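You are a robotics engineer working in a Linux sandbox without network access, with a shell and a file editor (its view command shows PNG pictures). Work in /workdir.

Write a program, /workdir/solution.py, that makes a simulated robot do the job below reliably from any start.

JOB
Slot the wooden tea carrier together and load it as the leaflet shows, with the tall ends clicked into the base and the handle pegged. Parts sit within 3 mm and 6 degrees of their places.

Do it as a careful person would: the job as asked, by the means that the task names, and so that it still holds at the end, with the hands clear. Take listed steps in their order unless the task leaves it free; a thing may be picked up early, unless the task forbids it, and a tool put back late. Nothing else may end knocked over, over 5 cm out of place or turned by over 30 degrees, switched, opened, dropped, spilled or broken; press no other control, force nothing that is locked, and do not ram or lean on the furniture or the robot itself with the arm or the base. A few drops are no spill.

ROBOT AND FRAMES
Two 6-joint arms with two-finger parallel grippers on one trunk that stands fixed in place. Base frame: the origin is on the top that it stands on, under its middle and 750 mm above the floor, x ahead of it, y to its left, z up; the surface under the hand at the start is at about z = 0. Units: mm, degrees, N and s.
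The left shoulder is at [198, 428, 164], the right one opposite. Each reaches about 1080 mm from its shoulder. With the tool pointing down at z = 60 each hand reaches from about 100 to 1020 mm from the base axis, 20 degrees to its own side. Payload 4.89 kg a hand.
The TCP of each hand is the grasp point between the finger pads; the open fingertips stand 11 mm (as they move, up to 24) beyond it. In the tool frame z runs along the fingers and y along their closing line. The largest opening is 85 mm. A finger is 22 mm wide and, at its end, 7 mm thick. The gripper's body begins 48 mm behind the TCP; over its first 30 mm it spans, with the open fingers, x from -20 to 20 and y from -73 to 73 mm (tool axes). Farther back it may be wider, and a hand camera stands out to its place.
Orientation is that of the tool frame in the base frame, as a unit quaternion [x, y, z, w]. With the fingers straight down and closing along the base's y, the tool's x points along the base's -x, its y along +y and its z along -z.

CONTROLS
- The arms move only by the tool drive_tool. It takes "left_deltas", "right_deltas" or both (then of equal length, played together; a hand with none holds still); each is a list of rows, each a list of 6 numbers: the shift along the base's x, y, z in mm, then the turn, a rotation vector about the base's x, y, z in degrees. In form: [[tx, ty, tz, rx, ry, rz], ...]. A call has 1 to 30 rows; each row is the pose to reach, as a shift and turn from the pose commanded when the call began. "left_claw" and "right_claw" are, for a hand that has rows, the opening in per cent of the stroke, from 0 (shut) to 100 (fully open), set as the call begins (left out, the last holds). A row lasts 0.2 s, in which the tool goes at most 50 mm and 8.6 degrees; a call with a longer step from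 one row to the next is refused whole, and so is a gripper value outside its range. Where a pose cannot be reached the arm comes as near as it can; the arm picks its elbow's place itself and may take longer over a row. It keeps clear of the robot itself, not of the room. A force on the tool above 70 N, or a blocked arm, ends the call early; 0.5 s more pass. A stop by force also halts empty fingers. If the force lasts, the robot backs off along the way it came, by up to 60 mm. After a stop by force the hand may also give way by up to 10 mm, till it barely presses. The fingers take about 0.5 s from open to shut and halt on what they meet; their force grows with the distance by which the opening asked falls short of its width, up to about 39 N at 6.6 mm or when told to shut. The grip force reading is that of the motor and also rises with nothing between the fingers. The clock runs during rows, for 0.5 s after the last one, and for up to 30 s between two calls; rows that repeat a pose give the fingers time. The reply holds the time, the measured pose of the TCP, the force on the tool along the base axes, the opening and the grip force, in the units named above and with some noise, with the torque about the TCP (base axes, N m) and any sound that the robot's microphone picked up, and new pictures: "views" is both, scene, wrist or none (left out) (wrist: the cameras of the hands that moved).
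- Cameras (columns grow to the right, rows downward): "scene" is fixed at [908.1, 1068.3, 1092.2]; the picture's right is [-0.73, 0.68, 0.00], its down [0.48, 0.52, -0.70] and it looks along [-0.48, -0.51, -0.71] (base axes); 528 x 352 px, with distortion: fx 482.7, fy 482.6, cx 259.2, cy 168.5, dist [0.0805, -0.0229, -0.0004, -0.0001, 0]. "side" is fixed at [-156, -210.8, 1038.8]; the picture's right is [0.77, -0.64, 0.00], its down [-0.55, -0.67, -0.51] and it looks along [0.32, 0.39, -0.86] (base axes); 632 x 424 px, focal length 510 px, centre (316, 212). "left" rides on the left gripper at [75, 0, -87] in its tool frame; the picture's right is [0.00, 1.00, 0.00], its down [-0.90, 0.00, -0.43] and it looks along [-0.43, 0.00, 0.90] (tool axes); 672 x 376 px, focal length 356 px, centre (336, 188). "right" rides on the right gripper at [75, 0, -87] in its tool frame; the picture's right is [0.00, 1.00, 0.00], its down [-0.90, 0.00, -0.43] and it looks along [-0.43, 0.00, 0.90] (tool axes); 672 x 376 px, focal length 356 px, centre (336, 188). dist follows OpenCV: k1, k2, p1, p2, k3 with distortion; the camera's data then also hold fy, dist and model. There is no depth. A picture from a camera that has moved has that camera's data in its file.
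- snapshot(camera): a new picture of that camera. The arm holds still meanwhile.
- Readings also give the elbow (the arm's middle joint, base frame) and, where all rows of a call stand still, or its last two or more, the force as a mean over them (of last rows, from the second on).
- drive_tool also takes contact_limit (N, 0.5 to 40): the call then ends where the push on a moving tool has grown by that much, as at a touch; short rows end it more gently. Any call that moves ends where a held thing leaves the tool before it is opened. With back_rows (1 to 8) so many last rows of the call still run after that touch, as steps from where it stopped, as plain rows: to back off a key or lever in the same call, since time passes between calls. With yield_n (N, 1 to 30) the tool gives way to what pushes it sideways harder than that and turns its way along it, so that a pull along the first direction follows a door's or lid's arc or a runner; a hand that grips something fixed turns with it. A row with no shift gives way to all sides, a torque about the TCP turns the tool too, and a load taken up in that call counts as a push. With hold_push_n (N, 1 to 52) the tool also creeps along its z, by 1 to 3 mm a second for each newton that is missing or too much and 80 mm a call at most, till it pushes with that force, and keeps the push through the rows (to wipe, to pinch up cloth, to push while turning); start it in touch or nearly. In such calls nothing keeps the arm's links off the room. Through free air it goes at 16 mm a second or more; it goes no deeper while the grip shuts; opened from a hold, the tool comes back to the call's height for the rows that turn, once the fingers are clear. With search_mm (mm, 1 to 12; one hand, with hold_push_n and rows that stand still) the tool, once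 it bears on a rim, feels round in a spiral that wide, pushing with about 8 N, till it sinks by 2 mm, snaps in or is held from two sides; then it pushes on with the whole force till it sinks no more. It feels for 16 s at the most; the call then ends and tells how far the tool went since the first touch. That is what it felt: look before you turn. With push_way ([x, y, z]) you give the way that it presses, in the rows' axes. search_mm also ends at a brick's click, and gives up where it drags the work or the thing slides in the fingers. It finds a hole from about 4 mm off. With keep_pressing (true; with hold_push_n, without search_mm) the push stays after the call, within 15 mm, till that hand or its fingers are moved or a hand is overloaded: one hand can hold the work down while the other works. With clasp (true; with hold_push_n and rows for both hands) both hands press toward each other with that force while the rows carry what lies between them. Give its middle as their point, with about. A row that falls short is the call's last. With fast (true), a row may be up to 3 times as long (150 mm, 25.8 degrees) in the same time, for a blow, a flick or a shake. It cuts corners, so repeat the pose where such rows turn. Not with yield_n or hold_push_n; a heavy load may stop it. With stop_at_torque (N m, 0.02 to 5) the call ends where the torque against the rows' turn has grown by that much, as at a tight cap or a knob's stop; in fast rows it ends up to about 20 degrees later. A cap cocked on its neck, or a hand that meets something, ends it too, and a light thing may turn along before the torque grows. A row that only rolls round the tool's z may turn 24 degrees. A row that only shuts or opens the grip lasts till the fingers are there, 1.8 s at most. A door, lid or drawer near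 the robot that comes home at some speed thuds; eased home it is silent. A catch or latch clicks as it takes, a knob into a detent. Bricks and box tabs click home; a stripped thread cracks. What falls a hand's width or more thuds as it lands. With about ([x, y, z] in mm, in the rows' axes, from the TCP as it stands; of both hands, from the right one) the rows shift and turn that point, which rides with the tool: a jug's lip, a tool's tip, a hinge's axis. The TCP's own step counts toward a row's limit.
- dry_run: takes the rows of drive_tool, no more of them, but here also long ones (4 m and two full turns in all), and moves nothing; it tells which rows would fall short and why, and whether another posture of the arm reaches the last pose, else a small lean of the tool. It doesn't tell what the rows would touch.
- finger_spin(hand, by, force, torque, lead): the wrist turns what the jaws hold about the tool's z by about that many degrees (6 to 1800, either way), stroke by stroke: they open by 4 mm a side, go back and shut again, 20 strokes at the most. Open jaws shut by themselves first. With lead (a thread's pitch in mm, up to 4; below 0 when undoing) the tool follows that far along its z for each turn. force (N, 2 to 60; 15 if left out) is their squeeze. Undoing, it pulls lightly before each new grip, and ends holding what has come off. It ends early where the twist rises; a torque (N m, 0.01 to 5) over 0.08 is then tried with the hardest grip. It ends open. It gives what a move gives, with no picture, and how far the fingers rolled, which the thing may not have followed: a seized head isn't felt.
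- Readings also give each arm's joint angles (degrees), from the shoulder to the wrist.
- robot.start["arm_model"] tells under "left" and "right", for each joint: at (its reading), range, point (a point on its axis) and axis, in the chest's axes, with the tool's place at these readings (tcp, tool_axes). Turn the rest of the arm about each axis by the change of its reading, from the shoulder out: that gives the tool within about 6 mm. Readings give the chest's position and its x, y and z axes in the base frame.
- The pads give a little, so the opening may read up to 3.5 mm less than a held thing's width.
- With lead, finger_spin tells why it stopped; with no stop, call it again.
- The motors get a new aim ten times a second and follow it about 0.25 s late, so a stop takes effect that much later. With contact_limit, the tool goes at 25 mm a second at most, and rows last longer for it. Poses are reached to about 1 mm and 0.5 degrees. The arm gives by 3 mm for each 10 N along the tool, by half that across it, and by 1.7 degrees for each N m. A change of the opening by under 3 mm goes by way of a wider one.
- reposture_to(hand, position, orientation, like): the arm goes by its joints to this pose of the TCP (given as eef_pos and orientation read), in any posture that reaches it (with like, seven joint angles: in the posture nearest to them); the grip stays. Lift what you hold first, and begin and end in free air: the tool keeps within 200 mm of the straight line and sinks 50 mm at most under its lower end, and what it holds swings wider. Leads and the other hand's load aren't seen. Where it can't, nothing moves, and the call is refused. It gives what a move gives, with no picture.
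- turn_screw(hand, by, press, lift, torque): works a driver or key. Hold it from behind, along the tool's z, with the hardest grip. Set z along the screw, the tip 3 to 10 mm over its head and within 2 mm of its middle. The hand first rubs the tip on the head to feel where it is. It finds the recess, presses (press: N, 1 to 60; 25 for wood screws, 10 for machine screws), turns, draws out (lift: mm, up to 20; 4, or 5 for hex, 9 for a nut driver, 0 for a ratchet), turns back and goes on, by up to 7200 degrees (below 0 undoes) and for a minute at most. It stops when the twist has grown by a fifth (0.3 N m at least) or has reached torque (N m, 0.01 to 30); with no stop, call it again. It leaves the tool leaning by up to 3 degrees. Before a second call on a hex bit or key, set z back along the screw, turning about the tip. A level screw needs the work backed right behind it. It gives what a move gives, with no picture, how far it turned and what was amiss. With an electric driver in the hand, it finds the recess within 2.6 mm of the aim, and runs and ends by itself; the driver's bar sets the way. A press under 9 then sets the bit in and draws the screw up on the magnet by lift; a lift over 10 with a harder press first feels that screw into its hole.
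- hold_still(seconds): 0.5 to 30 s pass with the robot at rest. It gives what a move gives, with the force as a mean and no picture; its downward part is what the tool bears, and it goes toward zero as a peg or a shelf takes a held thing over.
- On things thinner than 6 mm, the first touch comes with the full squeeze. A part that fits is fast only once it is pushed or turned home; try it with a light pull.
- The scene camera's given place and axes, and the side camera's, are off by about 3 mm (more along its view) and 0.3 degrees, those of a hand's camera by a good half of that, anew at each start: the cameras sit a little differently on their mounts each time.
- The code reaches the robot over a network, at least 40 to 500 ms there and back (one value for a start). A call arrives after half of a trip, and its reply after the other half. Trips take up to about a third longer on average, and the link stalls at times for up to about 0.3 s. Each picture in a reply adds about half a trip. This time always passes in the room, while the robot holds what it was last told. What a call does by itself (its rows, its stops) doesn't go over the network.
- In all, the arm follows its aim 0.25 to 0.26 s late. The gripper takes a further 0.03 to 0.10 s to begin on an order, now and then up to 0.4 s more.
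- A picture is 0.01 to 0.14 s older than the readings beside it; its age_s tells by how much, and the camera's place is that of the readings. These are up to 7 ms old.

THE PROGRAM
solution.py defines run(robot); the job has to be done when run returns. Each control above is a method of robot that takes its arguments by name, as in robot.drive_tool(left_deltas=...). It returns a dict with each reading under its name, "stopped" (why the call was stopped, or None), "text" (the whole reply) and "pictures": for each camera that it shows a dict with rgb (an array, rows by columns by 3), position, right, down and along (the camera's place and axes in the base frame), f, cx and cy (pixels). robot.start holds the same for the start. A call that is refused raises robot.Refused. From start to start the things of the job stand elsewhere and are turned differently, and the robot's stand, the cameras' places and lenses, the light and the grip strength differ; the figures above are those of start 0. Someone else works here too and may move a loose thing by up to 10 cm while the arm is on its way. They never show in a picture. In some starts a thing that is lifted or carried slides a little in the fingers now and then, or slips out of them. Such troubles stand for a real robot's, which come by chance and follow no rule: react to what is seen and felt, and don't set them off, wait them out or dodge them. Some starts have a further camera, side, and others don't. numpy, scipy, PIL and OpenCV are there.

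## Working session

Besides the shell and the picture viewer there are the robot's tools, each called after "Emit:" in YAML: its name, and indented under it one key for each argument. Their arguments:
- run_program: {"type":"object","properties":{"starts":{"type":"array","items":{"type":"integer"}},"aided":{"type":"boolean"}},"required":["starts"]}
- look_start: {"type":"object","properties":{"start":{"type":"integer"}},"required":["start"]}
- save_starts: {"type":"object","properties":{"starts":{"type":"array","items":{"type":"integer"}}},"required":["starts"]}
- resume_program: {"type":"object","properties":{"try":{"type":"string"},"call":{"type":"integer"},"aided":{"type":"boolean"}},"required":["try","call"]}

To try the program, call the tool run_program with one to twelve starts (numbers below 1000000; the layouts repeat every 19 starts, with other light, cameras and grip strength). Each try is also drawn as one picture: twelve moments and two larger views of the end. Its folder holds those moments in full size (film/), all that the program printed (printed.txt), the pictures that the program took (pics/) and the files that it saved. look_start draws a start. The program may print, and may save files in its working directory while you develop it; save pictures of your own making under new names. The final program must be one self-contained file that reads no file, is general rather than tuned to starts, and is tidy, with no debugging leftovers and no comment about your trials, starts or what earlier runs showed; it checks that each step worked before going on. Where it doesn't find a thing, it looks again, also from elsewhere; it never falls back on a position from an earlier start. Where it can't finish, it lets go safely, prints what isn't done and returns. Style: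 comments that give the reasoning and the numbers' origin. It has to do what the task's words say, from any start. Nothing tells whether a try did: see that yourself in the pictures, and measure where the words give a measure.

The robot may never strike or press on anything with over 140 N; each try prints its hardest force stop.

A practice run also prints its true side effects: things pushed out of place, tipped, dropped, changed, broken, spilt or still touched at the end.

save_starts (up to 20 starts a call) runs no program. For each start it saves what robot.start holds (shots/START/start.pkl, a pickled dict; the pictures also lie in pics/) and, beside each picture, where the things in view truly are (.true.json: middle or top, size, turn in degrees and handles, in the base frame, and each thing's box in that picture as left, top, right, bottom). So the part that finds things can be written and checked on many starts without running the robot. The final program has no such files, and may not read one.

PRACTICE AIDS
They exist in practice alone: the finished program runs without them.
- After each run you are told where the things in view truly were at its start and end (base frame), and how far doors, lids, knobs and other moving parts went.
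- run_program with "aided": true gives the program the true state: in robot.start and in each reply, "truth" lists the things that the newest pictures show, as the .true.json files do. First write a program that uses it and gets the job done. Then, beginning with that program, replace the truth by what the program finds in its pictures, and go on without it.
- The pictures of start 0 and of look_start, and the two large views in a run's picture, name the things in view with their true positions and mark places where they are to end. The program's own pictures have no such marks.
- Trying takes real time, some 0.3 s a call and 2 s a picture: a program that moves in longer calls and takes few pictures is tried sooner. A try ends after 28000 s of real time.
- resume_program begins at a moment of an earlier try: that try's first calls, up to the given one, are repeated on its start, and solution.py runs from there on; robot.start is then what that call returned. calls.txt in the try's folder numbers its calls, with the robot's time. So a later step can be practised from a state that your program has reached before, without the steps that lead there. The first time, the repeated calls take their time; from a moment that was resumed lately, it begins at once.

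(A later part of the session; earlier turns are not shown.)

```bash
cd /workdir; sed -n 1,350p src/h_job.py
```

```text
# ---------------------------------------------------------------------------------------------
# The job
# ---------------------------------------------------------------------------------------------

CELL_X, CELL_Y = 76.0, 37.0  # the middles of the cells between the boards
BAR_LEVEL = GROOVE_FLOOR + WINDOW - 8  # the windows' sill
CARRIER_TOP = GROOVE_FLOOR + 134
FACES = 149 + END_GROOVE + 4, 149 - END_GROOVE + 4  # how far from home the bar meets the tall ends
ORDER = [TALL_END] * 2 + [CROSS] * 2 + [CENTRE] + [RAIL] * 2 + [BAR] + [PEG] * 2 + [CUP] * 4 + [POT, CREAMER, LID]
PUSH = {TALL_END: 16, CROSS: 8, CENTRE: 10, RAIL: 10, LID: 3}  # the catch takes at 9 N
FAIR = 150     # the cost of a plan above which other ways are tried first
PATIENCE = 10  # troubles in a row before the work is given up


def places_for(shape, carrier):
    """The places of a kind of part, as the leaflet shows them. Each way starts where the part
    is still some 10 mm clear of everything, for it to be measured there."""
    base = carrier[0]

    def host(kind):
        return next(thing for thing in carrier if thing.shape is kind)

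    def from_above(on, at, *heights, **options):
        return Place(on, at, [moved(at, height * Z) for height in heights], **options)

    def past_bar(on, at, height, last=6):
        """A 55 mm thing would graze the bar, so it keeps 4 mm further out till it is below."""
        _, y, foot = (inv(base.pose) @ on.pose @ at)[:3, 3]
        out = 4 * np.sign(y) * on.pose[:3, :3].T @ base.pose[:3, 1]
        under = BAR_LEVEL - 4 - foot - height
        return Place(on, at, [moved(at, shift) for shift in (
            out + (CARRIER_TOP + 10 - foot) * Z, out + under * Z, (under - 3) * Z, last * Z)])

    far = 1 if base.pose[0, 1] > 0 else -1  # the side of the carrier away from the robot
    if shape in (TALL_END, CROSS):
        groove = END_GROOVE if shape is TALL_END else CROSS_GROOVE
        return [from_above(base, pose(x, 0, GROOVE_FLOOR, 90), 24, 15) for x in (-groove, groove)]
    if shape is CENTRE:  # it has 2 mm of room at either end between the tall ends
        return [from_above(base, pose(0, 0, BASE_TOP), CARRIER_TOP + 12 - BASE_TOP, 46)]
    if shape is RAIL:
        return [from_above(base, pose(0, y, BASE_TOP), 56, 46) for y in (-RAIL_NOTCH, RAIL_NOTCH)]
    if shape is BAR:  # from either end, 1 mm above the sills
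        at = pose(0, 0, BAR_LEVEL)
        return [Place(base, at, [moved(at, (FACES[0] + 15) * end * X + Z)], drop=1) for end in (-1, 1)]
    if shape is PEG:  # once half its shaft is in, it drops home by itself
        return [from_above(host(BAR), pose(x, 0, 14 - PEG_SHAFT), 46, cost=cost, drop=drop)
                for x in (-PEG_HOLE, PEG_HOLE) for cost, drop in ((0, 0), (15, 11))]
    if shape is CUP:
        return [past_bar(base, pose(x, y, BASE_TOP), 68) for x in (-CELL_X, CELL_X) for y in (-CELL_Y, CELL_Y)]
    if shape is POT:
        return [past_bar(base, pose(0, far * CELL_Y, BASE_TOP), 58)]
    if shape is CREAMER:  # the spout points outward
        return [past_bar(base, pose(0, -far * CELL_Y, BASE_TOP, -90 * far), 42)]
    return [past_bar(host(POT), pose(z=58 - 6.5), 10, 11)]  # the lid's plug sinks 6.5 mm into the pot


class Hands:
    """The single moves: taking a thing up, fitting it into its place, and letting it go."""

    def __init__(self, rig, eyes):
        self.rig, self.eyes = rig, eyes
        self.watchers = []  # the arms whose cameras are on the joint that is being made

    def arrive(self, arm, runs_of, group):
        """Takes the hand to the start of its runs, and finds the things that they lead to."""
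        def start():
            return runs_of()[0].poses[0]

        self.rig.travel(arm, start(), runs_of())
        if group and (not self.eyes.locate(arm, group) or norm(delta(arm.tool, start())) > 15):
            self.rig.travel(arm, start(), runs_of())

    def grasp(self, plan, runs_of):
        """Shuts the fingers on a thing, after a last look from just short of it. Returns the
        thing's pose in the tool frame."""
        rig, arm, thing = self.rig, plan.arm, plan.thing
        rig.open(arm, plan.grip.come)
        self.arrive(arm, runs_of, thing.group)
        rig.line(arm, moved(plan.entry, max(arm.tool[2, 3] - plan.entry[2, 3], 0) * Z), plan.entry)
        views = [self.eyes.look(arm)]
        if not self.eyes.confirm(thing.group, views, 3) and not thing.fallen:  # that may lie half hidden
            raise Missing(thing.group)
        if len(thing.group) > 1:  # it has some play in its rack or its place
            fit(views, [Body([thing], [1, 1, 0, 0, 0, 1] if thing.shape.round else [0.3, 0.3, 0, 1, 0, 0.2])],
                rig.things)
        return self.shut_on(plan)

    def shut_on(self, plan):
        """Goes by feel from the entry to the grasp and shuts the fingers; backs off if that fails."""
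        rig, arm, thing, grip = self.rig, plan.arm, plan.thing, plan.grip
        rig.settle(arm, plan.entry, within=0.8)
        entry, grasp = arm.aim, plan.grasp
        try:
            if rig.feel(arm, grasp @ inv(plan.entry) @ entry, 5) and norm(delta(arm.tool, grasp)[:3]) > 2:
                raise Trouble(f"the fingers met something on their way to the {thing.name}")
            rig.drive(arm, [arm.aim], 0)
            if abs(arm.gap - grip.width) > (4 if thing.shape.round else 2.5):
                raise Trouble(f"the fingers shut to {arm.gap:.0f} mm on the {thing.name}, not to {grip.width:.0f}")
        except Trouble:
            rig.open(arm, grip.come)
            rig.feel(arm, entry, 8, 8)
            raise
        # The pads centre the thing and square it to themselves; the rest stays as it was seen.
        return twist(untwist(inv(arm.tool) @ grasp) * (1, 0, 1, 0, 1, 0)) @ inv(grip.tool)

    def take(self, plan):
        rig, arm, thing = self.rig, plan.arm, plan.thing
        grip = self.grasp(plan, lambda: plan.taking(rig.touching(thing)))
        way_out = plan.way_out @ inv(plan.grasp) @ arm.aim
        arm.hold(thing, grip)
        thing.leave()
        rig.line(arm, way_out, speed=15)
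        rig.line(arm, lifted(arm.aim, arm.gap, arm.load))

    def hand_over(self, give, take):
        """One hand holds a thing out; the other looks at it and takes it."""
        rig, giver, taker, thing = self.rig, give.arm, take.arm, give.thing
        self.arrive(giver, give.putting, [])
        rig.open(taker, take.grip.come)
        views = self.watch(give) + self.watch(give, from_above=True)
        self.measure(give, [self.eyes.look(giver)] + views)
        for back in (SLANT, 0):
            # Its own camera alone tells the taker where the thing is by its own readings.
            fit(views, [Body([thing], [2] * 6, thing.pose @ pose(*thing.shape.middle))], rig.things)
            giver.grip = inv(giver.tool) @ thing.pose
            run = Run([take.entry @ pose(z=-back), take.grasp], take.grip.come)
            if rig.room_for(taker, [run], giver.bare_balls(giver.q, give.grip.come)[0]) < -4:
                raise NoWay(f"the {thing.name} is not held so that the {taker.name} hand can take it")
            if back:
                rig.travel(taker, run.poses[0], alone=True)
                views.append(self.eyes.look(taker))
        rig.line(taker, take.entry)
        taker.hold(thing, self.shut_on(take))
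        giver.held = None
        rig.open(giver, give.grip.come)
        rig.line(giver, giver.aim @ pose(z=-SLANT), speed=15)

    def watch(self, plan, from_above=False):
        """A list with the other hand's picture of the held part and its joint. The holding hand's
        own camera lies in the plane in which a part can slide between the pads, and sees little
        of that."""
        arm, thing = plan.arm, plan.thing
        points = np.vstack([apply(thing.pose, thing.shape.box), apply(plan.goal, thing.shape.middle)])
        if thing.shape is PEG:  # only its shaft shows from the side
            points = apply(thing.pose, beads((0, 0, 12), (0, 0, -20), 8))
        if thing.shape is BAR:  # from its leading half to the tall end ahead
            ahead = (plan.goal[:3, 3] - plan.way()[0][:3, 3]) @ thing.pose[:3, 0]
            points = apply(thing.pose, [(x * np.sign(ahead), y, z) for x in (30, 230)
                                        for y in (-40, 40) for z in (-60, 20)])
        across = np.degrees(np.arctan2(arm.tool[1, 1], arm.tool[0, 1]))
        downs, headings = ((80, 70, 60, 45), (90, 270)) if from_above else ((35, 45, 55), (0, 180))
        views = self.eyes.view_of([self.rig.other(arm)], points, (280, 340, 400, 470), downs,
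                                  across + np.array(headings), [thing], plan.putting())
        self.watchers = [arm] + [view.arm for view in views]
        return views

    def pictures(self):
        return [self.eyes.look(arm) for arm in self.watchers]

    def measure(self, plan, views, pushed=0):
        """Fits the held part and what it goes into together, to views of both; the first is the
        holding hand's. What the cameras and the arms' readings are off by then drops out. The
        carrier may have been pushed lengthwise by so many mm."""
        things, arm, held, host = self.rig.things, plan.arm, plan.thing, plan.place.host
        mounts = mounts_for(views, arm)
        play = 1.5 if held.shape in CROCKERY else 0.15  # a round wall rocks between flat pads
        swing = 3 if len(views) > 1 or held.shape in BOARDS else 0.5
        slide = 3 if len(views) > 1 or held.shape is not PEG else 0.2  # dark between the pads
        part = Body([held], [slide, play, slide, play, swing, 0.15], arm.tool)
        bodies = [] if host is GROUND else [levelled([thing for thing in host.group if thing is not held])]
        if pushed:
            scan(views[1:] or views, bodies[0], things, [pushed, 4, 0, 0, 0, 2])
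        if bodies:
            fit(views, bodies, things, mounts, (3, 2))
        if slide > 1:
            find_in_hand(views, part, things)
        fit(views, [*bodies, part], things, mounts, (3, 2, 1, 0.5))
        if host.shape in (BAR, POT):  # these lie loose in the carrier
            fit(views, [Body([host], [3, 1 if host.shape is BAR else 3, 0.3, 0.1, 0.1, 0.3])], things)
        arm.grip = inv(arm.tool) @ held.pose

    def clicked(self, plan):
        """Whether the held part is a tall end whose catch has taken."""
        host = plan.place.host
        return (plan.thing.shape is TALL_END and host.shape is BASE
                and self.rig.clicks > sum(thing.shape is TALL_END for thing in host.group))

    def lower(self, plan):
        """Lowers the held part into its place by feel. Returns whether it got home."""
        rig, arm, shape = self.rig, plan.arm, plan.thing.shape
        way, foot = plan.tools()[:-1], arm.grip[:3, 3]
        joint = shape in PUSH and plan.place.host is not GROUND

        def short():
            return plan.thing.pose[2, 3] - plan.goal[2, 3]

        if shape in (CENTRE, *CROCKERY) and len(way) > 1:
            rig.settle(arm, way[0], foot, 0.8)
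        if any(rig.feel(arm, tool, 2.5) for tool in way[1:]):  # a harder touch turns it in the pads
            return False
        rig.settle(arm, way[-1], foot, 0.5)
        touched = rig.feel(arm, moved(arm.aim, -(short() + 8) * Z), 5 if joint else 2.5, 2)
        if not joint:
            return touched and short() < 8  # whatever else it could stand on is much higher
        search = {"search_mm": 3} if short() > 2.5 else {}
        rig.drive(arm, [arm.aim] * (2 if search else 5), hold_push_n=PUSH[shape], push_way=[0, 0, -1], **search)
        if shape is TALL_END and plan.place.host.shape is BASE:
            return self.clicked(plan)
        if short() < 6:  # it may have slid in the pads instead of going in
            self.measure(plan, self.pictures())
        return short() < 3 and tilt_of(inv(plan.goal) @ plan.thing.pose) < (4 if shape is LID else 1.5)

    def slide(self, plan):
        """Slides the bar through both windows in stages. A miss would push the light carrier
        along almost unfelt, so each stage is looked at, from the side and from above."""
        rig, arm, misses = self.rig, plan.arm, 0
        for _ in range(14):
            start, home = plan.tools()
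            home = moved(home, plan.place.drop * Z)
            way = unit(home[:3, 3] - start[:3, 3])
            short = (home[:3, 3] - arm.tool[:3, 3]) @ way
            if short < 3 or misses > 3:
                if abs(short) < 3:
                    rig.settle(arm, home)
                return misses <= 3
            tip = apply(arm.grip, (149 * np.sign(plan.thing.pose[:3, 0] @ way), 0, 7))
            face = next((face for face in FACES if -9 < short - face < 6), None)
            if face:  # it has not gone in
                misses, stop = misses + 1, face + 12
            else:
                rig.settle(arm, moved(home, -short * way), tip)
                stops = FACES[0] - 15, 150, FACES[1] + 12, FACES[1] - 15
                stop = next((stop for stop in stops if stop < short - 8), 0)
            rig.feel(arm, moved(arm.aim, (short - stop) * way), 3, 1.5 if stop + 15 in FACES else 6)
            views = self.watch(plan, from_above=True) + self.watch(plan)
            self.measure(plan, [self.eyes.look(arm)] + views, pushed=16)
        return False

    def peg(self, plan):
        """Tries for the hole in hops, first along the pads, where the peg may have slid. Rubbing
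        about for it would drag the bar along."""
        rig, arm = self.rig, plan.arm
        start, home = plan.tools()
        along, height = unit(np.cross(home[:3, 1], Z)), start[2, 3] - home[2, 3]
        for a, b in ((0, 0), (3, 0), (-3, 0), (0, 2.2), (0, -2.2), (6, 0), (-6, 0)):
            above = moved(home, a * along + b * np.cross(Z, along) + height * Z)
            if not rig.feel(arm, above, 3):
                rig.settle(arm, above, arm.grip[:3, 3], 0.6)
                # 8 N let the tip's chamfer find the hole; the rest of the way is free.
                rig.feel(arm, moved(arm.aim, (PEG_SHAFT - 12 - height) * Z), 8, 2)
            short = arm.tool[2, 3] - home[2, 3]
            if short < PEG_SHAFT - 9:
                if not plan.place.drop:
                    rig.feel(arm, moved(arm.aim, -(short + 4) * Z), 4, 2)
                return True
            height = short + 4
            rig.line(arm, moved(arm.aim, 4 * Z))
        return False

    def back_out(self, plan):
        """Takes the held part back along its way, by feel."""
        *way, home = plan.tools()
        for tool in way[::-1]:
            if norm(tool[:3, 3] - home[:3, 3]) > norm(plan.arm.tool[:3, 3] - home[:3, 3]) + 1:
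                self.rig.feel(plan.arm, tool, 6, 8)

    def put(self, plan):
        """Takes the held part to the start of its way, measures it there and fits it, a few times
        if need be."""
        rig, arm, thing, host = self.rig, plan.arm, plan.thing, plan.place.host
        fitting = self.lower
        if host.group[0].shape is BASE:
            fitting = {BAR: self.slide, PEG: self.peg}.get(thing.shape, fitting)
        self.arrive(arm, plan.putting, [] if host is GROUND else host.group)
        # It may have slid down in the pads by some 20 mm, so the end of its descent is felt.
        start = plan.tools()[0]
        rig.line(arm, moved(start, np.clip(arm.tool[2, 3] - start[2, 3], 0, 18) * Z), speed=30)
        for _ in range(3):
            if rig.feel(arm, plan.tools()[0], 3, 6) and not self.clicked(plan):
                rig.feel(arm, moved(arm.aim, 10 * Z), 3)
            if self.clicked(plan):
                break
            views = self.watch(plan, from_above=True) if fitting == self.slide else []
            views += self.watch(plan)
            self.measure(plan, [self.eyes.look(arm)] + views)
            if rig.room_for(arm, plan.putting()) < rig.least_slack(arm):
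                raise NoWay(f"there is no room to put the {thing.name} in as it is held")
            if fitting(plan):
                break
            self.back_out(plan)
        else:
            raise Trouble(f"the {thing.name} does not go into its place")
        thing.pose, thing.fallen = plan.goal, tilt_of(plan.goal) > 1
        if host is not GROUND:
            thing.join(host)
        self.let_go(plan)

    def let_go(self, plan):
        rig, arm = self.rig, plan.arm
        arm.held = None
        rig.open(arm, plan.grip.go)
        rig.line(arm, moved(arm.aim, 30 * Z), speed=10)
        rig.line(arm, lifted(arm.aim, arm.gap))

    def draw(self, plan, load):
        """Grasps a thing where it stands, and slides it to its goal along with the rest of the load."""
        rig, arm = self.rig, plan.arm
        hold = self.grasp(plan, plan.putting)
        start, target = arm.tool, plan.goal @ inv(hold)
        target[2, 3] = start[2, 3]
        if not rig.feel(arm, target @ inv(start) @ arm.aim, 12, 3):  # the carrier slides at under 6 N
            rig.settle(arm, target, hold[:3, 3])
        change = arm.tool @ inv(start)
        for thing in load:
            thing.pose = change @ thing.pose
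        levelled(plan.thing.group)
        self.let_go(plan)

    def centre(self, plan, locate):
        """Slides a piece of crockery to the middle of its place. It shifts as the pads shut on it,
        so it is watched meanwhile; locate(thing, views) tells where it stands."""
        rig, arm, thing = self.rig, plan.arm, plan.thing
        arm.hold(thing, self.grasp(plan, plan.putting))
        try:
            self.watch(plan)
            for _ in range(3):
                locate(thing, self.pictures())
                arm.grip, off = inv(arm.tool) @ thing.pose, inv(thing.pose) @ plan.goal
                turn = yaw_of(off) if thing.shape is CREAMER else 0
                if norm(off[:2, 3]) < 0.7 and abs(turn) < 1.5:
                    break
                target = moved(thing.pose @ pose(yaw=turn), (plan.goal - thing.pose)[:3, 3] * (1, 1, 0))
                rig.feel(arm, target @ inv(thing.pose) @ arm.aim, 6, 2)
        finally:
            self.let_go(plan)

    def press(self, plan):
        """Presses a tall end back into its catch, with shut fingers on its top."""
        rig, arm = self.rig, plan.arm
        rig.drive(arm, [arm.aim], 0)
        self.arrive(arm, plan.putting, plan.thing.group)
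        rig.line(arm, moved(plan.grasp, 8 * Z))
        if rig.feel(arm, moved(arm.aim, -14 * Z), 4, 2):
            rig.drive(arm, [arm.aim] * 5, hold_push_n=12, push_way=[0, 0, -1])
        rig.line(arm, lifted(arm.aim, 0))

    def peg_top(self, plan):
        """How far the top of a peg is above its proper height, as the shut fingers feel it."""
```

```bash
cd /workdir; sed -n 351,700p src/h_job.py
```

```text
        rig, arm = self.rig, plan.arm
        tips = apply(arm.aim, [(x, 0, fingertip(0)) for x in (-9, 9)])
        lowest = tips[tips[:, 2] < tips[:, 2].min() + 2].mean(0)
        tool = moved(arm.aim, apply(plan.goal, (0, 0, 50)) - lowest)
        rig.drive(arm, [arm.aim], 0)
        rig.line(arm, moved(tool, (arm.aim[2, 3] - tool[2, 3]) * Z))
        rig.feel(arm, moved(tool, -8 * Z), 3, 2)
        height = arm.tool[2, 3] - tool[2, 3]
        rig.line(arm, lifted(arm.aim, 0))
        return height

    def rise(self):
        """After a trouble, takes both hands straight up into free air, by feel."""
        for arm in self.rig.arms:
            for _ in range(3):
                top = lifted(arm.tool, arm.gap, arm.load)
                if top[2, 3] < arm.tool[2, 3] + 8 or not self.rig.feel(arm, top, 8, 8):
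                    break


class Job:
    """Works through the leaflet, and finds a way on after each trouble."""

    def __init__(self, robot):
        self.rig = Rig(robot)
        self.eyes, self.planner = Eyes(self.rig), Planner(self.rig)
        self.hands = Hands(self.rig, self.eyes)
        self.plan, self.puts = None, 0  # the plan in hand, and the tries to put its thing down
        self.places = {}  # for each thing in the carrier, its place in the base's frame
        self.errors = {}  # for those that lie loose in it, how far off they were last seen
        self.mended = collections.Counter()  # how often each thing was pressed or set right
        self.lost = []    # what is Missing and has to be found again
        self.inspected = False

    @property
    def carrier(self):
        return next((thing.group for thing in self.rig.things if thing.shape is BASE), [])

    @property
    def holder(self):
        return next((arm for arm in self.rig.arms if arm.held), None)

    def fitted(self, *shapes):
        return [thing for thing in self.carrier if thing.shape in shapes]

    def loose(self, shape):
        return [thing for thing in self.rig.things if thing.shape is shape and thing not in self.carrier]

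    def to_do(self):
        """The parts that are not yet in the carrier, in the leaflet's order."""
        shapes = list(ORDER)
        for thing in self.carrier[1:]:
            shapes.remove(thing.shape)
        return shapes

    def to_mend(self):
        """The things in the carrier that need a hand again, the least tried first. Which tall
        end has let go cannot be heard. Half the tolerance is left for the error of seeing."""
        ends = self.fitted(TALL_END)
        things = ends if self.rig.clicks < len(ends) else []
        things += [thing for thing, error in self.errors.items() if error > 0.55]
        return sorted((thing for thing in things if self.mended[thing] < 3), key=self.mended.__getitem__)

    def free_places(self, shape):
        return [place for place in places_for(shape, self.carrier)
                if all(norm((place.pose - thing.pose)[:3, 3]) > 25 for thing in self.fitted(shape))]

    # --- the steps ---

    def step(self):
        if self.lost:
            self.recover()
        elif self.holder:
            self.put_down()
        elif self.to_mend():
            self.mend(self.to_mend()[0])
        elif self.to_do():
            self.take_next()
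        else:
            self.inspect()

    def recover(self):
        """Finds what is missing. A part may have dropped back into its rack, or into its place."""
        missing, thing = self.lost[0], self.lost[0].group[0]
        places = self.free_places(thing.shape) if self.to_do()[:1] == [thing.shape] else []
        self.eyes.find_again(missing.group, missing.region,
                             [place.pose for place in places + self.planner.slots(thing)])
        self.lost.pop(0)
        limits = (3, 3, 3, 4, 1, 3) if thing.shape in BOARDS else (5, 5, 5, UPRIGHT, UPRIGHT, 15)
        for place, turn in itertools.product(places, same_looking(thing.shape)):
            if np.all(np.abs(untwist(inv(place.pose @ turn) @ thing.pose)) < limits):
                thing.pose, thing.fallen = place.pose @ turn, False
                thing.join(place.host)
                self.places[thing] = self.places.get(place.host, HERE) @ place.at @ turn
                if thing.shape in (BAR, *CROCKERY):
                    self.review(thing, self.both_sides([thing]))
                print(f"The {thing.name} has dropped into its place.")
                return

    def take_next(self):
        rig, shape = self.rig, self.to_do()[0]
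        # The first tall end is a handle by which the carrier can be drawn to a better place.
        if len(self.carrier) == 2 and not self.roomy(0) and self.shift_carrier(lambda: self.roomy(12)):
            return
        things, places = self.loose(shape), self.free_places(shape)
        fallen = [thing for thing in things if thing.fallen]
        # Next to a column, the robot's own guard has the last word on how near a hand may go. To
        # what has fallen the fingers may brush past other things, for they go by feel.
        tiers = [(ROBOT_MARGIN, 0, FAIR), (18, 0, FAIR), (18, 0, np.inf)] + [(21, 3, np.inf)] * bool(fallen)
        try:
            for rig.robot_margin, rig.leeway, bound in tiers:
                plan = next(filter(None, self.planner.ways_up(things, places, bound)), None)
                if plan:
                    self.plan, self.puts = plan, 0
                    self.hands.take(plan)
                    return
        finally:
            rig.robot_margin, rig.leeway = ROBOT_MARGIN, 0
        if not self.shift_carrier(lambda: self.planner.choose(things, self.free_places(shape))
                                  or self.planner.choose(fallen, None)):
            raise NoWay(f"no hand can bring the {shape.name} to its place")
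        self.lost += [Missing([thing]) for thing in fallen if not self.holder]  # it may have leant on the carrier

    def roomy(self, spare):
        """Whether the arms can work round the carrier where it stands. A shoulder sweeps 222 mm
        wide at its height, and the bar needs a free way to one of the tall ends."""
        rig, (bar,) = self.rig, self.loose(BAR)
        corners = [(a * x, b * y, 0) for x, y in ((114, 28), (149, 9)) for a in (-1, 1) for b in (-1, 1)]
        corners = apply(self.carrier[0].pose, corners)[:, :2]
        if min(norm(corners - arm.hub[:2]).min() for arm in rig.arms) < 222 + spare:
            return False
        with rig.imagining(without=[thing for shape in BOARDS for thing in self.loose(shape)]):
            places = [place for place in self.free_places(BAR) if gaps_to(
                KEEP_OUT + rig.things, Thing(BAR, place.host.pose @ place.way[0]).balls[None])[0] > 6 + spare / 2]
            return places and any(self.planner.best_put(arm, bar, grip, places)[1] for arm in rig.arms
                                  for grip in grips_for(BAR) if grip.cost < 10 and grip.tool[0, 3] < -100)

    def shift_carrier(self, good):
        """Draws the carrier to the nearest pose that is `good`, or else first takes a piece of
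        crockery out of the way. Returns whether it could."""
        rig, planner, base = self.rig, self.planner, self.carrier[0]
        others = [thing for thing in rig.things if thing not in self.carrier]
        crockery = [thing for thing in others if thing.shape in CROCKERY and not thing.fallen]
        fixed = KEEP_OUT + [thing for thing in others if thing not in crockery]
        body, start, options = Body(self.carrier), base.pose, []
        handles = self.fitted(RAIL if self.fitted(BAR) else TALL_END)  # the bar is in the way at the ends
        for end, far, heading, yaw in itertools.product(handles, (15, 30, 50, 75, 100, 130, 160),
                                                        range(0, 360, 30), (0, -12, 12, -25, 25, -40, 40)):
            shift = pose(*far * pose(yaw=heading)[:2, 0], 0, yaw)
            way = sweep([end.pose, start @ shift @ self.places[end]], 20, 8) @ inv(self.places[end])
            balls = np.array([Thing(BASE, T).balls for T in way])

            def blocks(things, margin):
                gaps = gaps_to(things, balls)
                return gaps.min() < min(gaps[0], 10) - 0.5 or gaps[-1] < min(gaps[0], margin) - 0.5

            if not blocks(fixed, 12):
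                in_way = [thing for thing in crockery if blocks([thing], 25)]
                options.append((far + 3 * abs(yaw) + 150 * len(in_way), end, shift, way, in_way))
        patience = 80  # each test of a pose may take a few seconds
        for _, end, shift, way, in_way in sorted(options, key=lambda option: option[0]):
            with rig.imagining(without=in_way):
                body.place(way[-1])
                worth_it = good()
                body.place(start)
                plan = worth_it and planner.in_place(end, base, shift @ self.places[end], grips_for(end.shape))
            patience -= len(self.carrier) > 2
            if plan and in_way:
                with rig.imagining(besides=[Thing(BASE, T) for T in way]):
                    spots = planner.spots(in_way[0])
                plan = spots and planner.choose(in_way[:1], spots)
            if plan:
                self.plan, self.puts = plan, 0
                if in_way:
                    self.hands.take(plan)
                else:
                    self.hands.draw(plan, self.carrier)
                    self.eyes.locate(plan.arm, self.carrier)
                    print("The carrier is drawn to where the arms have room.")
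            if plan or not patience:
                return bool(plan)
        return False

    def put_down(self):
        """Takes the held thing where it was meant to go; if that has failed, the next best way."""
        arm, plans, thing = self.holder, [self.plan], self.holder.held
        if self.puts or self.plan.place is None:
            due = self.to_do()[:1] == [thing.shape]
            ways = self.planner.ways_down(arm, self.plan.grip, self.free_places(thing.shape) if due else [], self.puts)
            plans = next(filter(None, ways), None)
        self.puts += 1
        if plans is None:
            raise Trouble(f"there is no room to put the {thing.name} down")
        self.plan = plans[0]
        if len(plans) > 1:
            try:
                self.hands.hand_over(*plans)
            finally:
                if self.holder is not arm:
                    self.plan, self.puts = plans[1], 0
            print(f"The {thing.name} is handed over.")
            return
        self.hands.put(self.plan)
        if thing in self.carrier:
            self.check(self.plan)
        elif thing.fallen:  # it will have toppled
            self.lost.append(Missing([thing]))

    def mend(self, thing):
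        """Presses a tall end home again, or slides a loose thing to the middle of its place."""
        self.mended[thing] += 1
        grips = touches() if thing.shape is TALL_END else grips_for(thing.shape)
        self.plan = self.planner.in_place(thing, self.carrier[0], self.places[thing], grips)
        if self.plan and thing.shape is TALL_END:
            self.hands.press(self.plan)
        elif self.plan and thing.shape is BAR:
            self.hands.draw(self.plan, [thing, *self.riders(thing)])
            self.review(thing, self.both_sides([thing]))
        elif self.plan:
            self.hands.centre(self.plan, self.error_of)
            self.review(thing, self.hands.pictures())

    # --- the checks ---

    def riders(self, thing):
        """What moves along with a thing in the carrier."""
        return self.fitted({BAR: PEG, POT: LID, LID: POT}.get(thing.shape))

    def check(self, plan):
        """Makes sure that the part just let go sits in its place. The boards were seen in their
        joints while they were held, and cannot leave them."""
        thing, host = plan.thing, plan.place.host
        self.places[thing] = self.places.get(host, HERE) @ plan.place.at @ plan.turn_out
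        if thing.shape is PEG:
            height = self.hands.peg_top(plan)
            if abs(height) > 4:
                thing.leave()
                raise Missing([thing], f"the peg's top is felt {height:+.0f} mm off its height")
        elif thing.shape not in BOARDS:
            self.review(thing, self.hands.pictures())
        print(f"The {thing.name} is in its place.")

    def error_of(self, thing, views):
        """How far a thing that lies loose in the carrier is off its place, as a share of the 3 mm
        and 6 degrees allowed; None if the views do not show it near there."""
        things, base = self.rig.things, self.carrier[0]
        fit(views, [levelled(self.carrier)], things, mounts_for(views, views[0].arm), (3, 2, 1, 0.5))
        goal, spout = base.pose @ self.places[thing], thing.shape is CREAMER
        body = Body([thing], [3, 3, 0.3, 0.1, 0.1, 5 if spout else 0.3], riders=self.riders(thing))
        body.place(goal)
        scan(views, body, things, [8, 2 if thing.shape is BAR else 8, 0, 0, 0, 20 * spout])
        fit(views, [body], things)
        off = inv(goal) @ thing.pose
        if support(views, [thing], things) > PRESENT:
            return max(norm(off[:3, 3]) / 3, abs(yaw_of(off)) / 6)
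        body.place(goal)
        return None

    def review(self, thing, views):
        """Notes how well a loose thing sits. Bad news has to be borne out by a view of its own."""
        error = self.error_of(thing, views)
        for extra, downs in enumerate(((75, 85, 60), (50, 40, 60))):
            if error is None or error > 0.55 and not extra:
                views = views + self.eyes.close_view([thing], downs)
                error = self.error_of(thing, views)
        self.errors[thing] = error
        if error is None:
            del self.errors[thing]
            thing.leave()
            raise Missing([thing], f"the {thing.name} is not seen in its place")

    def both_sides(self, things):
        across = yaw_of(self.carrier[0].pose) + 90
        return [view for turn in (0, 180) for view in self.eyes.close_view(things, (62, 72, 52), [across + turn])]

    def inspect(self):
        """Looks the loaded carrier over."""
        views = self.both_sides(self.carrier)
        if not self.eyes.confirm(self.carrier, views[:1]):
            raise Missing(self.carrier)
        for thing in self.fitted(BAR, CUP, CREAMER, LID):  # the lid hides the pot, and tells for it
            self.review(thing, views)
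        self.inspected = True

    # --- the whole ---

    def learn_from(self, trouble):
        """What is missing has to be found, and a pose that gave trouble is shunned. A loose thing
        that the fingers have fumbled may have fallen over."""
        plan = self.plan
        if isinstance(trouble, Missing):
            self.lost.append(trouble)
        elif plan and not self.lost and not self.holder:
            self.planner.shunned.append((plan.arm, plan.grasp))
            if not isinstance(trouble, NoWay) and len(plan.thing.group) == 1:
                plan.thing.fallen = True
                self.lost.append(Missing([plan.thing]))
        elif plan and not self.lost and plan.place:
            self.planner.shunned.append((plan.arm, plan.tools()[-1]))

    def work(self):
        self.eyes.survey()
        troubles, least_left, shaken = 0, len(ORDER), False
        while self.to_do() or self.to_mend() or not self.inspected:
            try:
                if shaken:
                    self.hands.rise()
                shaken = False
                self.step()
            except Trouble as trouble:
                print(f"Trouble: {trouble}.")
                troubles, shaken = troubles + 1, True
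                if troubles > PATIENCE:
                    raise
                self.learn_from(trouble)
            if len(self.to_do()) < least_left:
                troubles, least_left = 0, len(self.to_do())

    def finish(self):
        """Puts down what is still held, takes the hands clear and tells what is not done."""
        for _ in range(4):
            try:
                self.hands.rise()
                if self.holder:
                    self.puts = 4
                    self.put_down()
                break
            except Trouble as trouble:
                print(f"Trouble: {trouble}.")
        left = [f"{shape.name} not in its place" for shape in self.to_do()]
        left += [f"{thing.name} off its place" for thing, error in self.errors.items() if error > 1]
        if self.rig.clicks < len(self.fitted(TALL_END)):
            left.append("a tall end not clicked in")
        if not left and not self.inspected:
            left.append("the last look at the carrier")
        print("Not done: " + ", ".join(left) + "." if left else "The carrier is assembled and loaded.")


def run(robot):
    job = Job(robot)
    try:
        job.work()
    except Exception as trouble:  # whatever it was, the hands still have to let go safely
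        print(f"Giving up: {trouble}.")
    job.finish()
```

```bash
cd /workdir; cat src/d_vision.py
```

```text
# ---------------------------------------------------------------------------------------------
# Seeing: edge models fitted to the hand cameras' pictures
# ---------------------------------------------------------------------------------------------

LINEAR = ((np.arange(256) / 255) ** 2.2).astype(np.float32)  # grey levels as light


def edge_field(rgb):
    """Edge directions as doubled angles, so that an edge's two polarities agree. Contrast is
    relative, for shaded parts to count, and saturates well above the picture's grain."""
    levels = cv2.GaussianBlur(np.log(rgb.astype(np.float32) + 14), (0, 0), 0.8)
    gx, gy = (cv2.Sobel(levels, -1, *order, ksize=3) / 8 for order in ((1, 0), (0, 1)))
    xx, yy, xy = (np.sum(a * b, 2) for a, b in ((gx, gx), (gy, gy), (gx, gy)))
    floor = max(0.06 ** 2, 9 * np.median(xx + yy))
    return np.dstack([xx - yy, 2 * xy]) / (xx + yy + floor)[..., None]


class Sight:
    """What a hand's camera can see from a tool pose, with both arms in its way."""

    def __init__(self, arm, other, tool, q, picture):
        self.arm, self.mount, self.correction = arm, tool @ arm.lens, arm.eye
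        self.f, self.size = picture["f"], np.array(picture["rgb"].shape[1::-1])
        self.centre = np.array([picture["cx"], picture["cy"]]) - 0.5  # as an array index
        self.hands = [Thing(hand_shape(round(arm.gap)), tool),
                      Thing(hand_shape(round(other.gap)), other.tool)]
        self.links = np.concatenate(arm.link_balls(q)[0][:3] + other.link_balls(other.q)[0], 1)[0]

    @property
    def camera(self):
        return self.mount @ self.correction

    def project(self, points):
        """Array indices (column, row) of points; far outside for those behind the camera."""
        local = apply(inv(self.camera), points)
        return self.centre + self.f * local[..., :2] / np.maximum(local[..., 2:], 1e-3)

    def inside(self, pixels, border=2):
        return np.all((pixels > border) & (pixels < self.size - 1 - border), -1)

    def sees(self, points, things, own=None):
        """Which points are in the picture and not behind the robot or one of the things."""
        seen = self.inside(self.project(points), 5)
        seen[seen] = in_sight(self.camera[:3, 3], points[seen], [*self.hands, *things], self.links, own)
        return seen


class View(Sight):
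    """A hand camera's picture."""

    def __init__(self, arm, other, picture):
        super().__init__(arm, other, arm.tool, arm.q, picture)
        self.rgb = np.ascontiguousarray(picture["rgb"])
        self.light = LINEAR[self.rgb]
        self.field = edge_field(self.rgb)

    def blurred(self, pixels):
        view = copy.copy(self)
        view.field = cv2.GaussianBlur(self.field, (0, 0), pixels)
        return view

    def edge_peaks(self, pixels, normals, reach):
        """Along each normal, the offsets and strengths of the four clearest colour steps."""
        offsets = np.arange(-reach - 1.5, reach + 1.6, 0.5)
        grid = pixels[:, None] + offsets[:, None] * normals[:, None]
        along = normals[:, None, ::-1] * (1, -1)
        profile = sum(cv2.remap(self.light, (grid + k * along).astype(np.float32), None,
                                cv2.INTER_CUBIC, borderMode=cv2.BORDER_REPLICATE) for k in (-1, 0, 1)) / 3
        profile = np.maximum(profile, 0)
        # A step is placed in linear light, where blur does not shift it, and weighed in grey levels.
        rise = norm(profile[:, 2:] - profile[:, :-2])
        grey = norm(np.sqrt(profile[:, 2:] + 0.002) - np.sqrt(profile[:, :-2] + 0.002))
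        before, at, after = rise[:, :-2], rise[:, 1:-1], rise[:, 2:]
        strength = np.where((at >= before) & (at > after), grey[:, 1:-1], 0)
        where = offsets[2:-2] + 0.25 * (before - after) / np.minimum(before - 2 * at + after, -1e-9)
        best = np.argsort(-strength, 1)[:, :4]
        return np.take_along_axis(where, best, 1), np.take_along_axis(strength, best, 1)


def in_sight(eye, points, things, balls, own=None):
    """Which points the eye sees past the things and the balls. The points lie on `own`."""
    seen = np.ones(len(points), bool)
    rays = points - eye
    lengths = norm(rays)
    rays = rays / lengths[:, None]

    def passing(centres):
        """How near each ray comes to each centre."""
        ahead = (centres - eye) @ rays.T
        nearest = np.clip(ahead, 0, lengths)
        return np.sqrt(np.maximum(norm(centres - eye)[:, None] ** 2 - nearest * (2 * ahead - nearest), 0))

    if len(balls):
        seen &= np.all(passing(balls[:, :3]) > balls[:, 3:], 0)
    for thing in things:
        near = seen & (passing(thing.middle[None])[0] < thing.shape.radius)
        if near.any():
            to_thing = inv(thing.pose)
            local = apply(to_thing, eye), apply(to_thing, points[near])
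            grow = 1.5 if thing is not own else -4.0 if thing.shape.round else -1.0
            seen[near] = ~np.any([solid.hides(*local, grow) for solid in thing.shape.solids], 0)
    return seen


def edges_in(view, members, things):
    """Points and tangents of the members' edges that the view shows apart from each other."""
    found = []
    for number, thing in enumerate(members):
        points, tangents, edge = thing.shape.edges_seen_from(apply(inv(thing.pose), view.camera[:3, 3]))
        # A peg's shaft is dark, and does not show against the table.
        seen = (points[:, 2] > PEG_SHAFT) | (thing.shape is not PEG or thing.pose[2, 3] > 60)
        points = apply(thing.pose, points)
        seen &= view.sees(points, {*things, *members}, thing)
        found.append(np.c_[points, tangents @ thing.pose[:3, :3].T, edge + 1000 * number][seen])
    found = np.vstack(found)
    pixels = view.project(found[:, :3])
    ahead = view.project(found[:, :3] + found[:, 3:6]) - pixels
    scale = view.f / norm(found[:, :3] - view.camera[:3, 3])
    keep = norm(ahead) > 0.25 * scale  # not seen end-on
    return found[keep, :3], found[keep, 3:6], found[keep, 6]


def picture_normals(view, points, tangents):
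    pixels = view.project(points)
    return pixels, unit(view.project(points + tangents) - pixels)[..., ::-1] * (1, -1)


class Body:
    """Things that move as one in a fit. `spread` is how far they may be off: shifts and turns
    in the axes of `frame`. Riders move along, but their edges do not count."""

    def __init__(self, members, spread=(1,) * 6, frame=None, riders=()):
        self.members, self.spread = members, np.maximum(spread, 1e-3)
        # Rebuilt from six numbers, since rounding errors in a rotation would grow from fit to fit.
        self.frame = self.prior = twist(untwist(members[0].pose if frame is None else frame))
        self.offsets = {thing: twist(untwist(inv(self.frame) @ thing.pose)) for thing in (*members, *riders)}

    def shift(self, step):
        self.place(self.frame @ twist(step))

    def place(self, frame):
        self.frame = frame
        for thing, offset in self.offsets.items():
            thing.pose = frame @ offset


def levelled(group):
    """The body of the carrier or of a rack, set flat on the table. In a fit it may rise by
    about 1 mm, as the arms' readings are off by that much from place to place."""
    loose = [thing for thing in group if thing.shape.round or thing.shape is BAR]
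    body = Body([thing for thing in group if thing not in loose], [4, 4, 1, 0.1, 0.1, 2], riders=loose)
    body.prior = pose(*body.frame[:2, 3], 0, yaw_of(body.frame))
    body.place(body.prior)
    return body


class Mount:
    """Views whose cameras move as one in a fit, by about so many mm and degrees."""

    def __init__(self, views, shift=2.0, turn=0.35):  # what mounts and readings are off by
        self.views, self.spread = views, np.repeat([shift, turn], 3)
        self.frame = self.prior = np.eye(4)

    def shift(self, step):
        self.frame = self.frame @ twist(step)
        for view in self.views:
            view.correction = view.correction @ twist(step)


def mounts_for(views, arm):
    """Lets each view shift by itself, so that it tells only how things stand to each other. The
    views of `arm` stay nearly as they are: they tie the things to that arm's readings."""
    return [Mount([view], 0.2, 0.05) if view.arm is arm else Mount([view]) for view in views]


def fit(views, bodies, things, mounts=(), doubt=(2.0, 1.0, 0.5)):
    """Moves the bodies and the mounts until the bodies' edges lie on those in the views. `doubt`
    is how many pixels the edges may be off, round by round."""
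    movers = [*bodies, *mounts]
    spread = np.concatenate([mover.spread for mover in movers])
    for blur in doubt:
        sightings = []
        for body, view in itertools.product(bodies, views):
            points, tangents, edges = edges_in(view, body.members, things)
            if len(points):
                pixels, normals = picture_normals(view, points, tangents)
                offsets, strengths = view.edge_peaks(pixels, normals, np.ceil(2.5 * blur + 0.5))
                sightings.append((body, view, apply(inv(body.frame), points), normals,
                                  np.sum(pixels * normals, 1)[:, None] + offsets,
                                  strengths ** 2 / (strengths ** 2 + 0.04 ** 2) * (strengths + 0.1),
                                  crowded(pixels, normals, edges)))
        for _ in range(6):
            off = np.concatenate([untwist(inv(mover.prior) @ mover.frame) for mover in movers])
            normal, right = np.diag(spread ** -2.0), -off / spread ** 2
            for body, view, local, normals, peaks, strengths, crowd in sightings:
                to_camera = inv(view.camera) @ body.frame
                seen = apply(to_camera, local)
                pixels = view.centre + view.f * seen[:, :2] / seen[:, 2:]
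                misses = peaks - np.sum(pixels * normals, 1)[:, None]
                likely = strengths * np.exp(-0.5 * (misses / blur) ** 2)
                miss = np.take_along_axis(misses, likely.argmax(1)[:, None], 1)[:, 0]
                weight = likely.max(1) / (likely.max(1) + 0.05) * np.where(crowd, 0.15, 1) / (0.3 + blur) ** 2
                slope = view.f / seen[:, 2:] * np.c_[normals, -np.sum(normals * seen[:, :2], 1) / seen[:, 2]]
                in_body = slope @ to_camera[:3, :3]
                rows = np.zeros((len(miss), len(movers), 6))
                rows[:, movers.index(body)] = np.c_[in_body, np.radians(np.cross(local, in_body))]
                for mount in mounts:
                    if view in mount.views:
                        rows[:, movers.index(mount)] = -np.c_[slope, np.radians(np.cross(seen, slope))]
                rows = rows.reshape(len(miss), -1)
                normal += rows.T * weight @ rows
                right += rows.T @ (weight * miss)
            for mover, step in zip(movers, np.linalg.solve(normal, right).reshape(-1, 6)):
                mover.shift(step)


def crowded(pixels, normals, edges):
    """Which edge points have another edge running beside them, too near to tell the two apart."""
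    first, second = cKDTree(pixels).query_pairs(7, output_type="ndarray").T
    beside = ((edges[first] != edges[second]) & (np.abs(np.sum(normals[first] * normals[second], 1)) > 0.95)
              & (np.abs(np.sum((pixels[first] - pixels[second]) * normals[first], 1)) < 2.2)
              & (np.abs(np.sum((pixels[first] - pixels[second]) * normals[first], 1)) > 0.5))
    return np.isin(np.arange(len(pixels)), np.r_[first[beside], second[beside]])


def agreement(view, points, tangents, changes, shown=True):
    """How well the picture's edges run along the given ones after each of the pose changes:
    the sum over the points that are shown and in the picture, from -1 to 1 each, and their number."""
    sums, counts = np.zeros((2, len(changes)))
    shown = np.broadcast_to(shown, (len(changes), len(points)))
    to_camera = (inv(view.camera) @ changes).astype(np.float32)
    points, tangents = np.c_[points, np.ones(len(points))].T.astype(np.float32), tangents.T.astype(np.float32)
    for start in range(0, len(changes), 2000):
        part = np.s_[start:start + 2000]
        p, t = to_camera[part, :3] @ points, to_camera[part, :3, :3] @ tangents
        depth = np.maximum(p[:, 2], 1e-3)
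        u, v = p[:, 0] / depth, p[:, 1] / depth
        du, dv = t[:, 0] - u * t[:, 2], t[:, 1] - v * t[:, 2]
        u, v = (np.float32(c) + np.float32(view.f) * w for c, w in zip(view.centre, (u, v)))
        found = cv2.remap(view.field, u, v, cv2.INTER_LINEAR)
        seen = shown[part] & (u > 0) & (u < view.size[0] - 1) & (v > 0) & (v < view.size[1] - 1)
        sums[part] = np.sum(seen * (found[..., 0] * (dv * dv - du * du) - found[..., 1] * 2 * du * dv)
                            / (du * du + dv * dv + 1e-6), 1)
        counts[part] = np.sum(seen, 1)
    return sums, counts


def grid_of(ranges, steps):
    """Pose changes on a grid: six half-ranges and steps, for shifts and turns."""
    axes = [np.arange(-(r // s), r // s + 0.5) * s if r else [0.0] for r, s in zip(ranges, steps)]
    return twist(np.stack(np.meshgrid(*axes, indexing="ij"), -1).reshape(-1, 6))


def scan(views, body, things, ranges, pixels=1.5):
    """Puts the body at the pose on a grid where its edges agree best, so that a fit does not
    settle on a neighbouring edge."""
    middle = body.members[0].middle
    step = pixels * min(norm(view.camera[:3, 3] - middle) / view.f for view in views)
    lever = max(norm(t.middle - body.frame[:3, 3]) + 0.7 * t.shape.radius for t in body.members)
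    changes = grid_of(ranges, [step] * 3 + [np.degrees(step / lever)] * 3)
    frames = body.frame @ changes
    total = np.zeros((2, len(frames)))
    for view in views:
        points, tangents, _ = edges_in(view, body.members, things)
        if len(points):
            few = np.s_[::1 + len(points) // 160]
            total += agreement(view.blurred(pixels / 2), points[few], tangents[few], frames @ inv(body.frame))
    # Long edges agree as well after a shift along them, so of near equals the nearer one wins.
    scores = total[0] / (total[1] + 10) - 0.03 * norm(changes[:, :3, 3]) / max(*ranges[:3], 1)
    body.place(frames[scores.argmax()])
    body.prior = body.frame


def support(views, members, things):
    """The mean agreement of the members' edges with the views where they now stand; it tends
    to 0 where few of them are in sight."""
    total = np.zeros(2)
    for view in views:
        points, tangents, _ = edges_in(view, members, things)
        if len(points):
            total += np.ravel(agreement(view, points, tangents, np.eye(4)[None]))
    return total[0] / (total[1] + 8)
```

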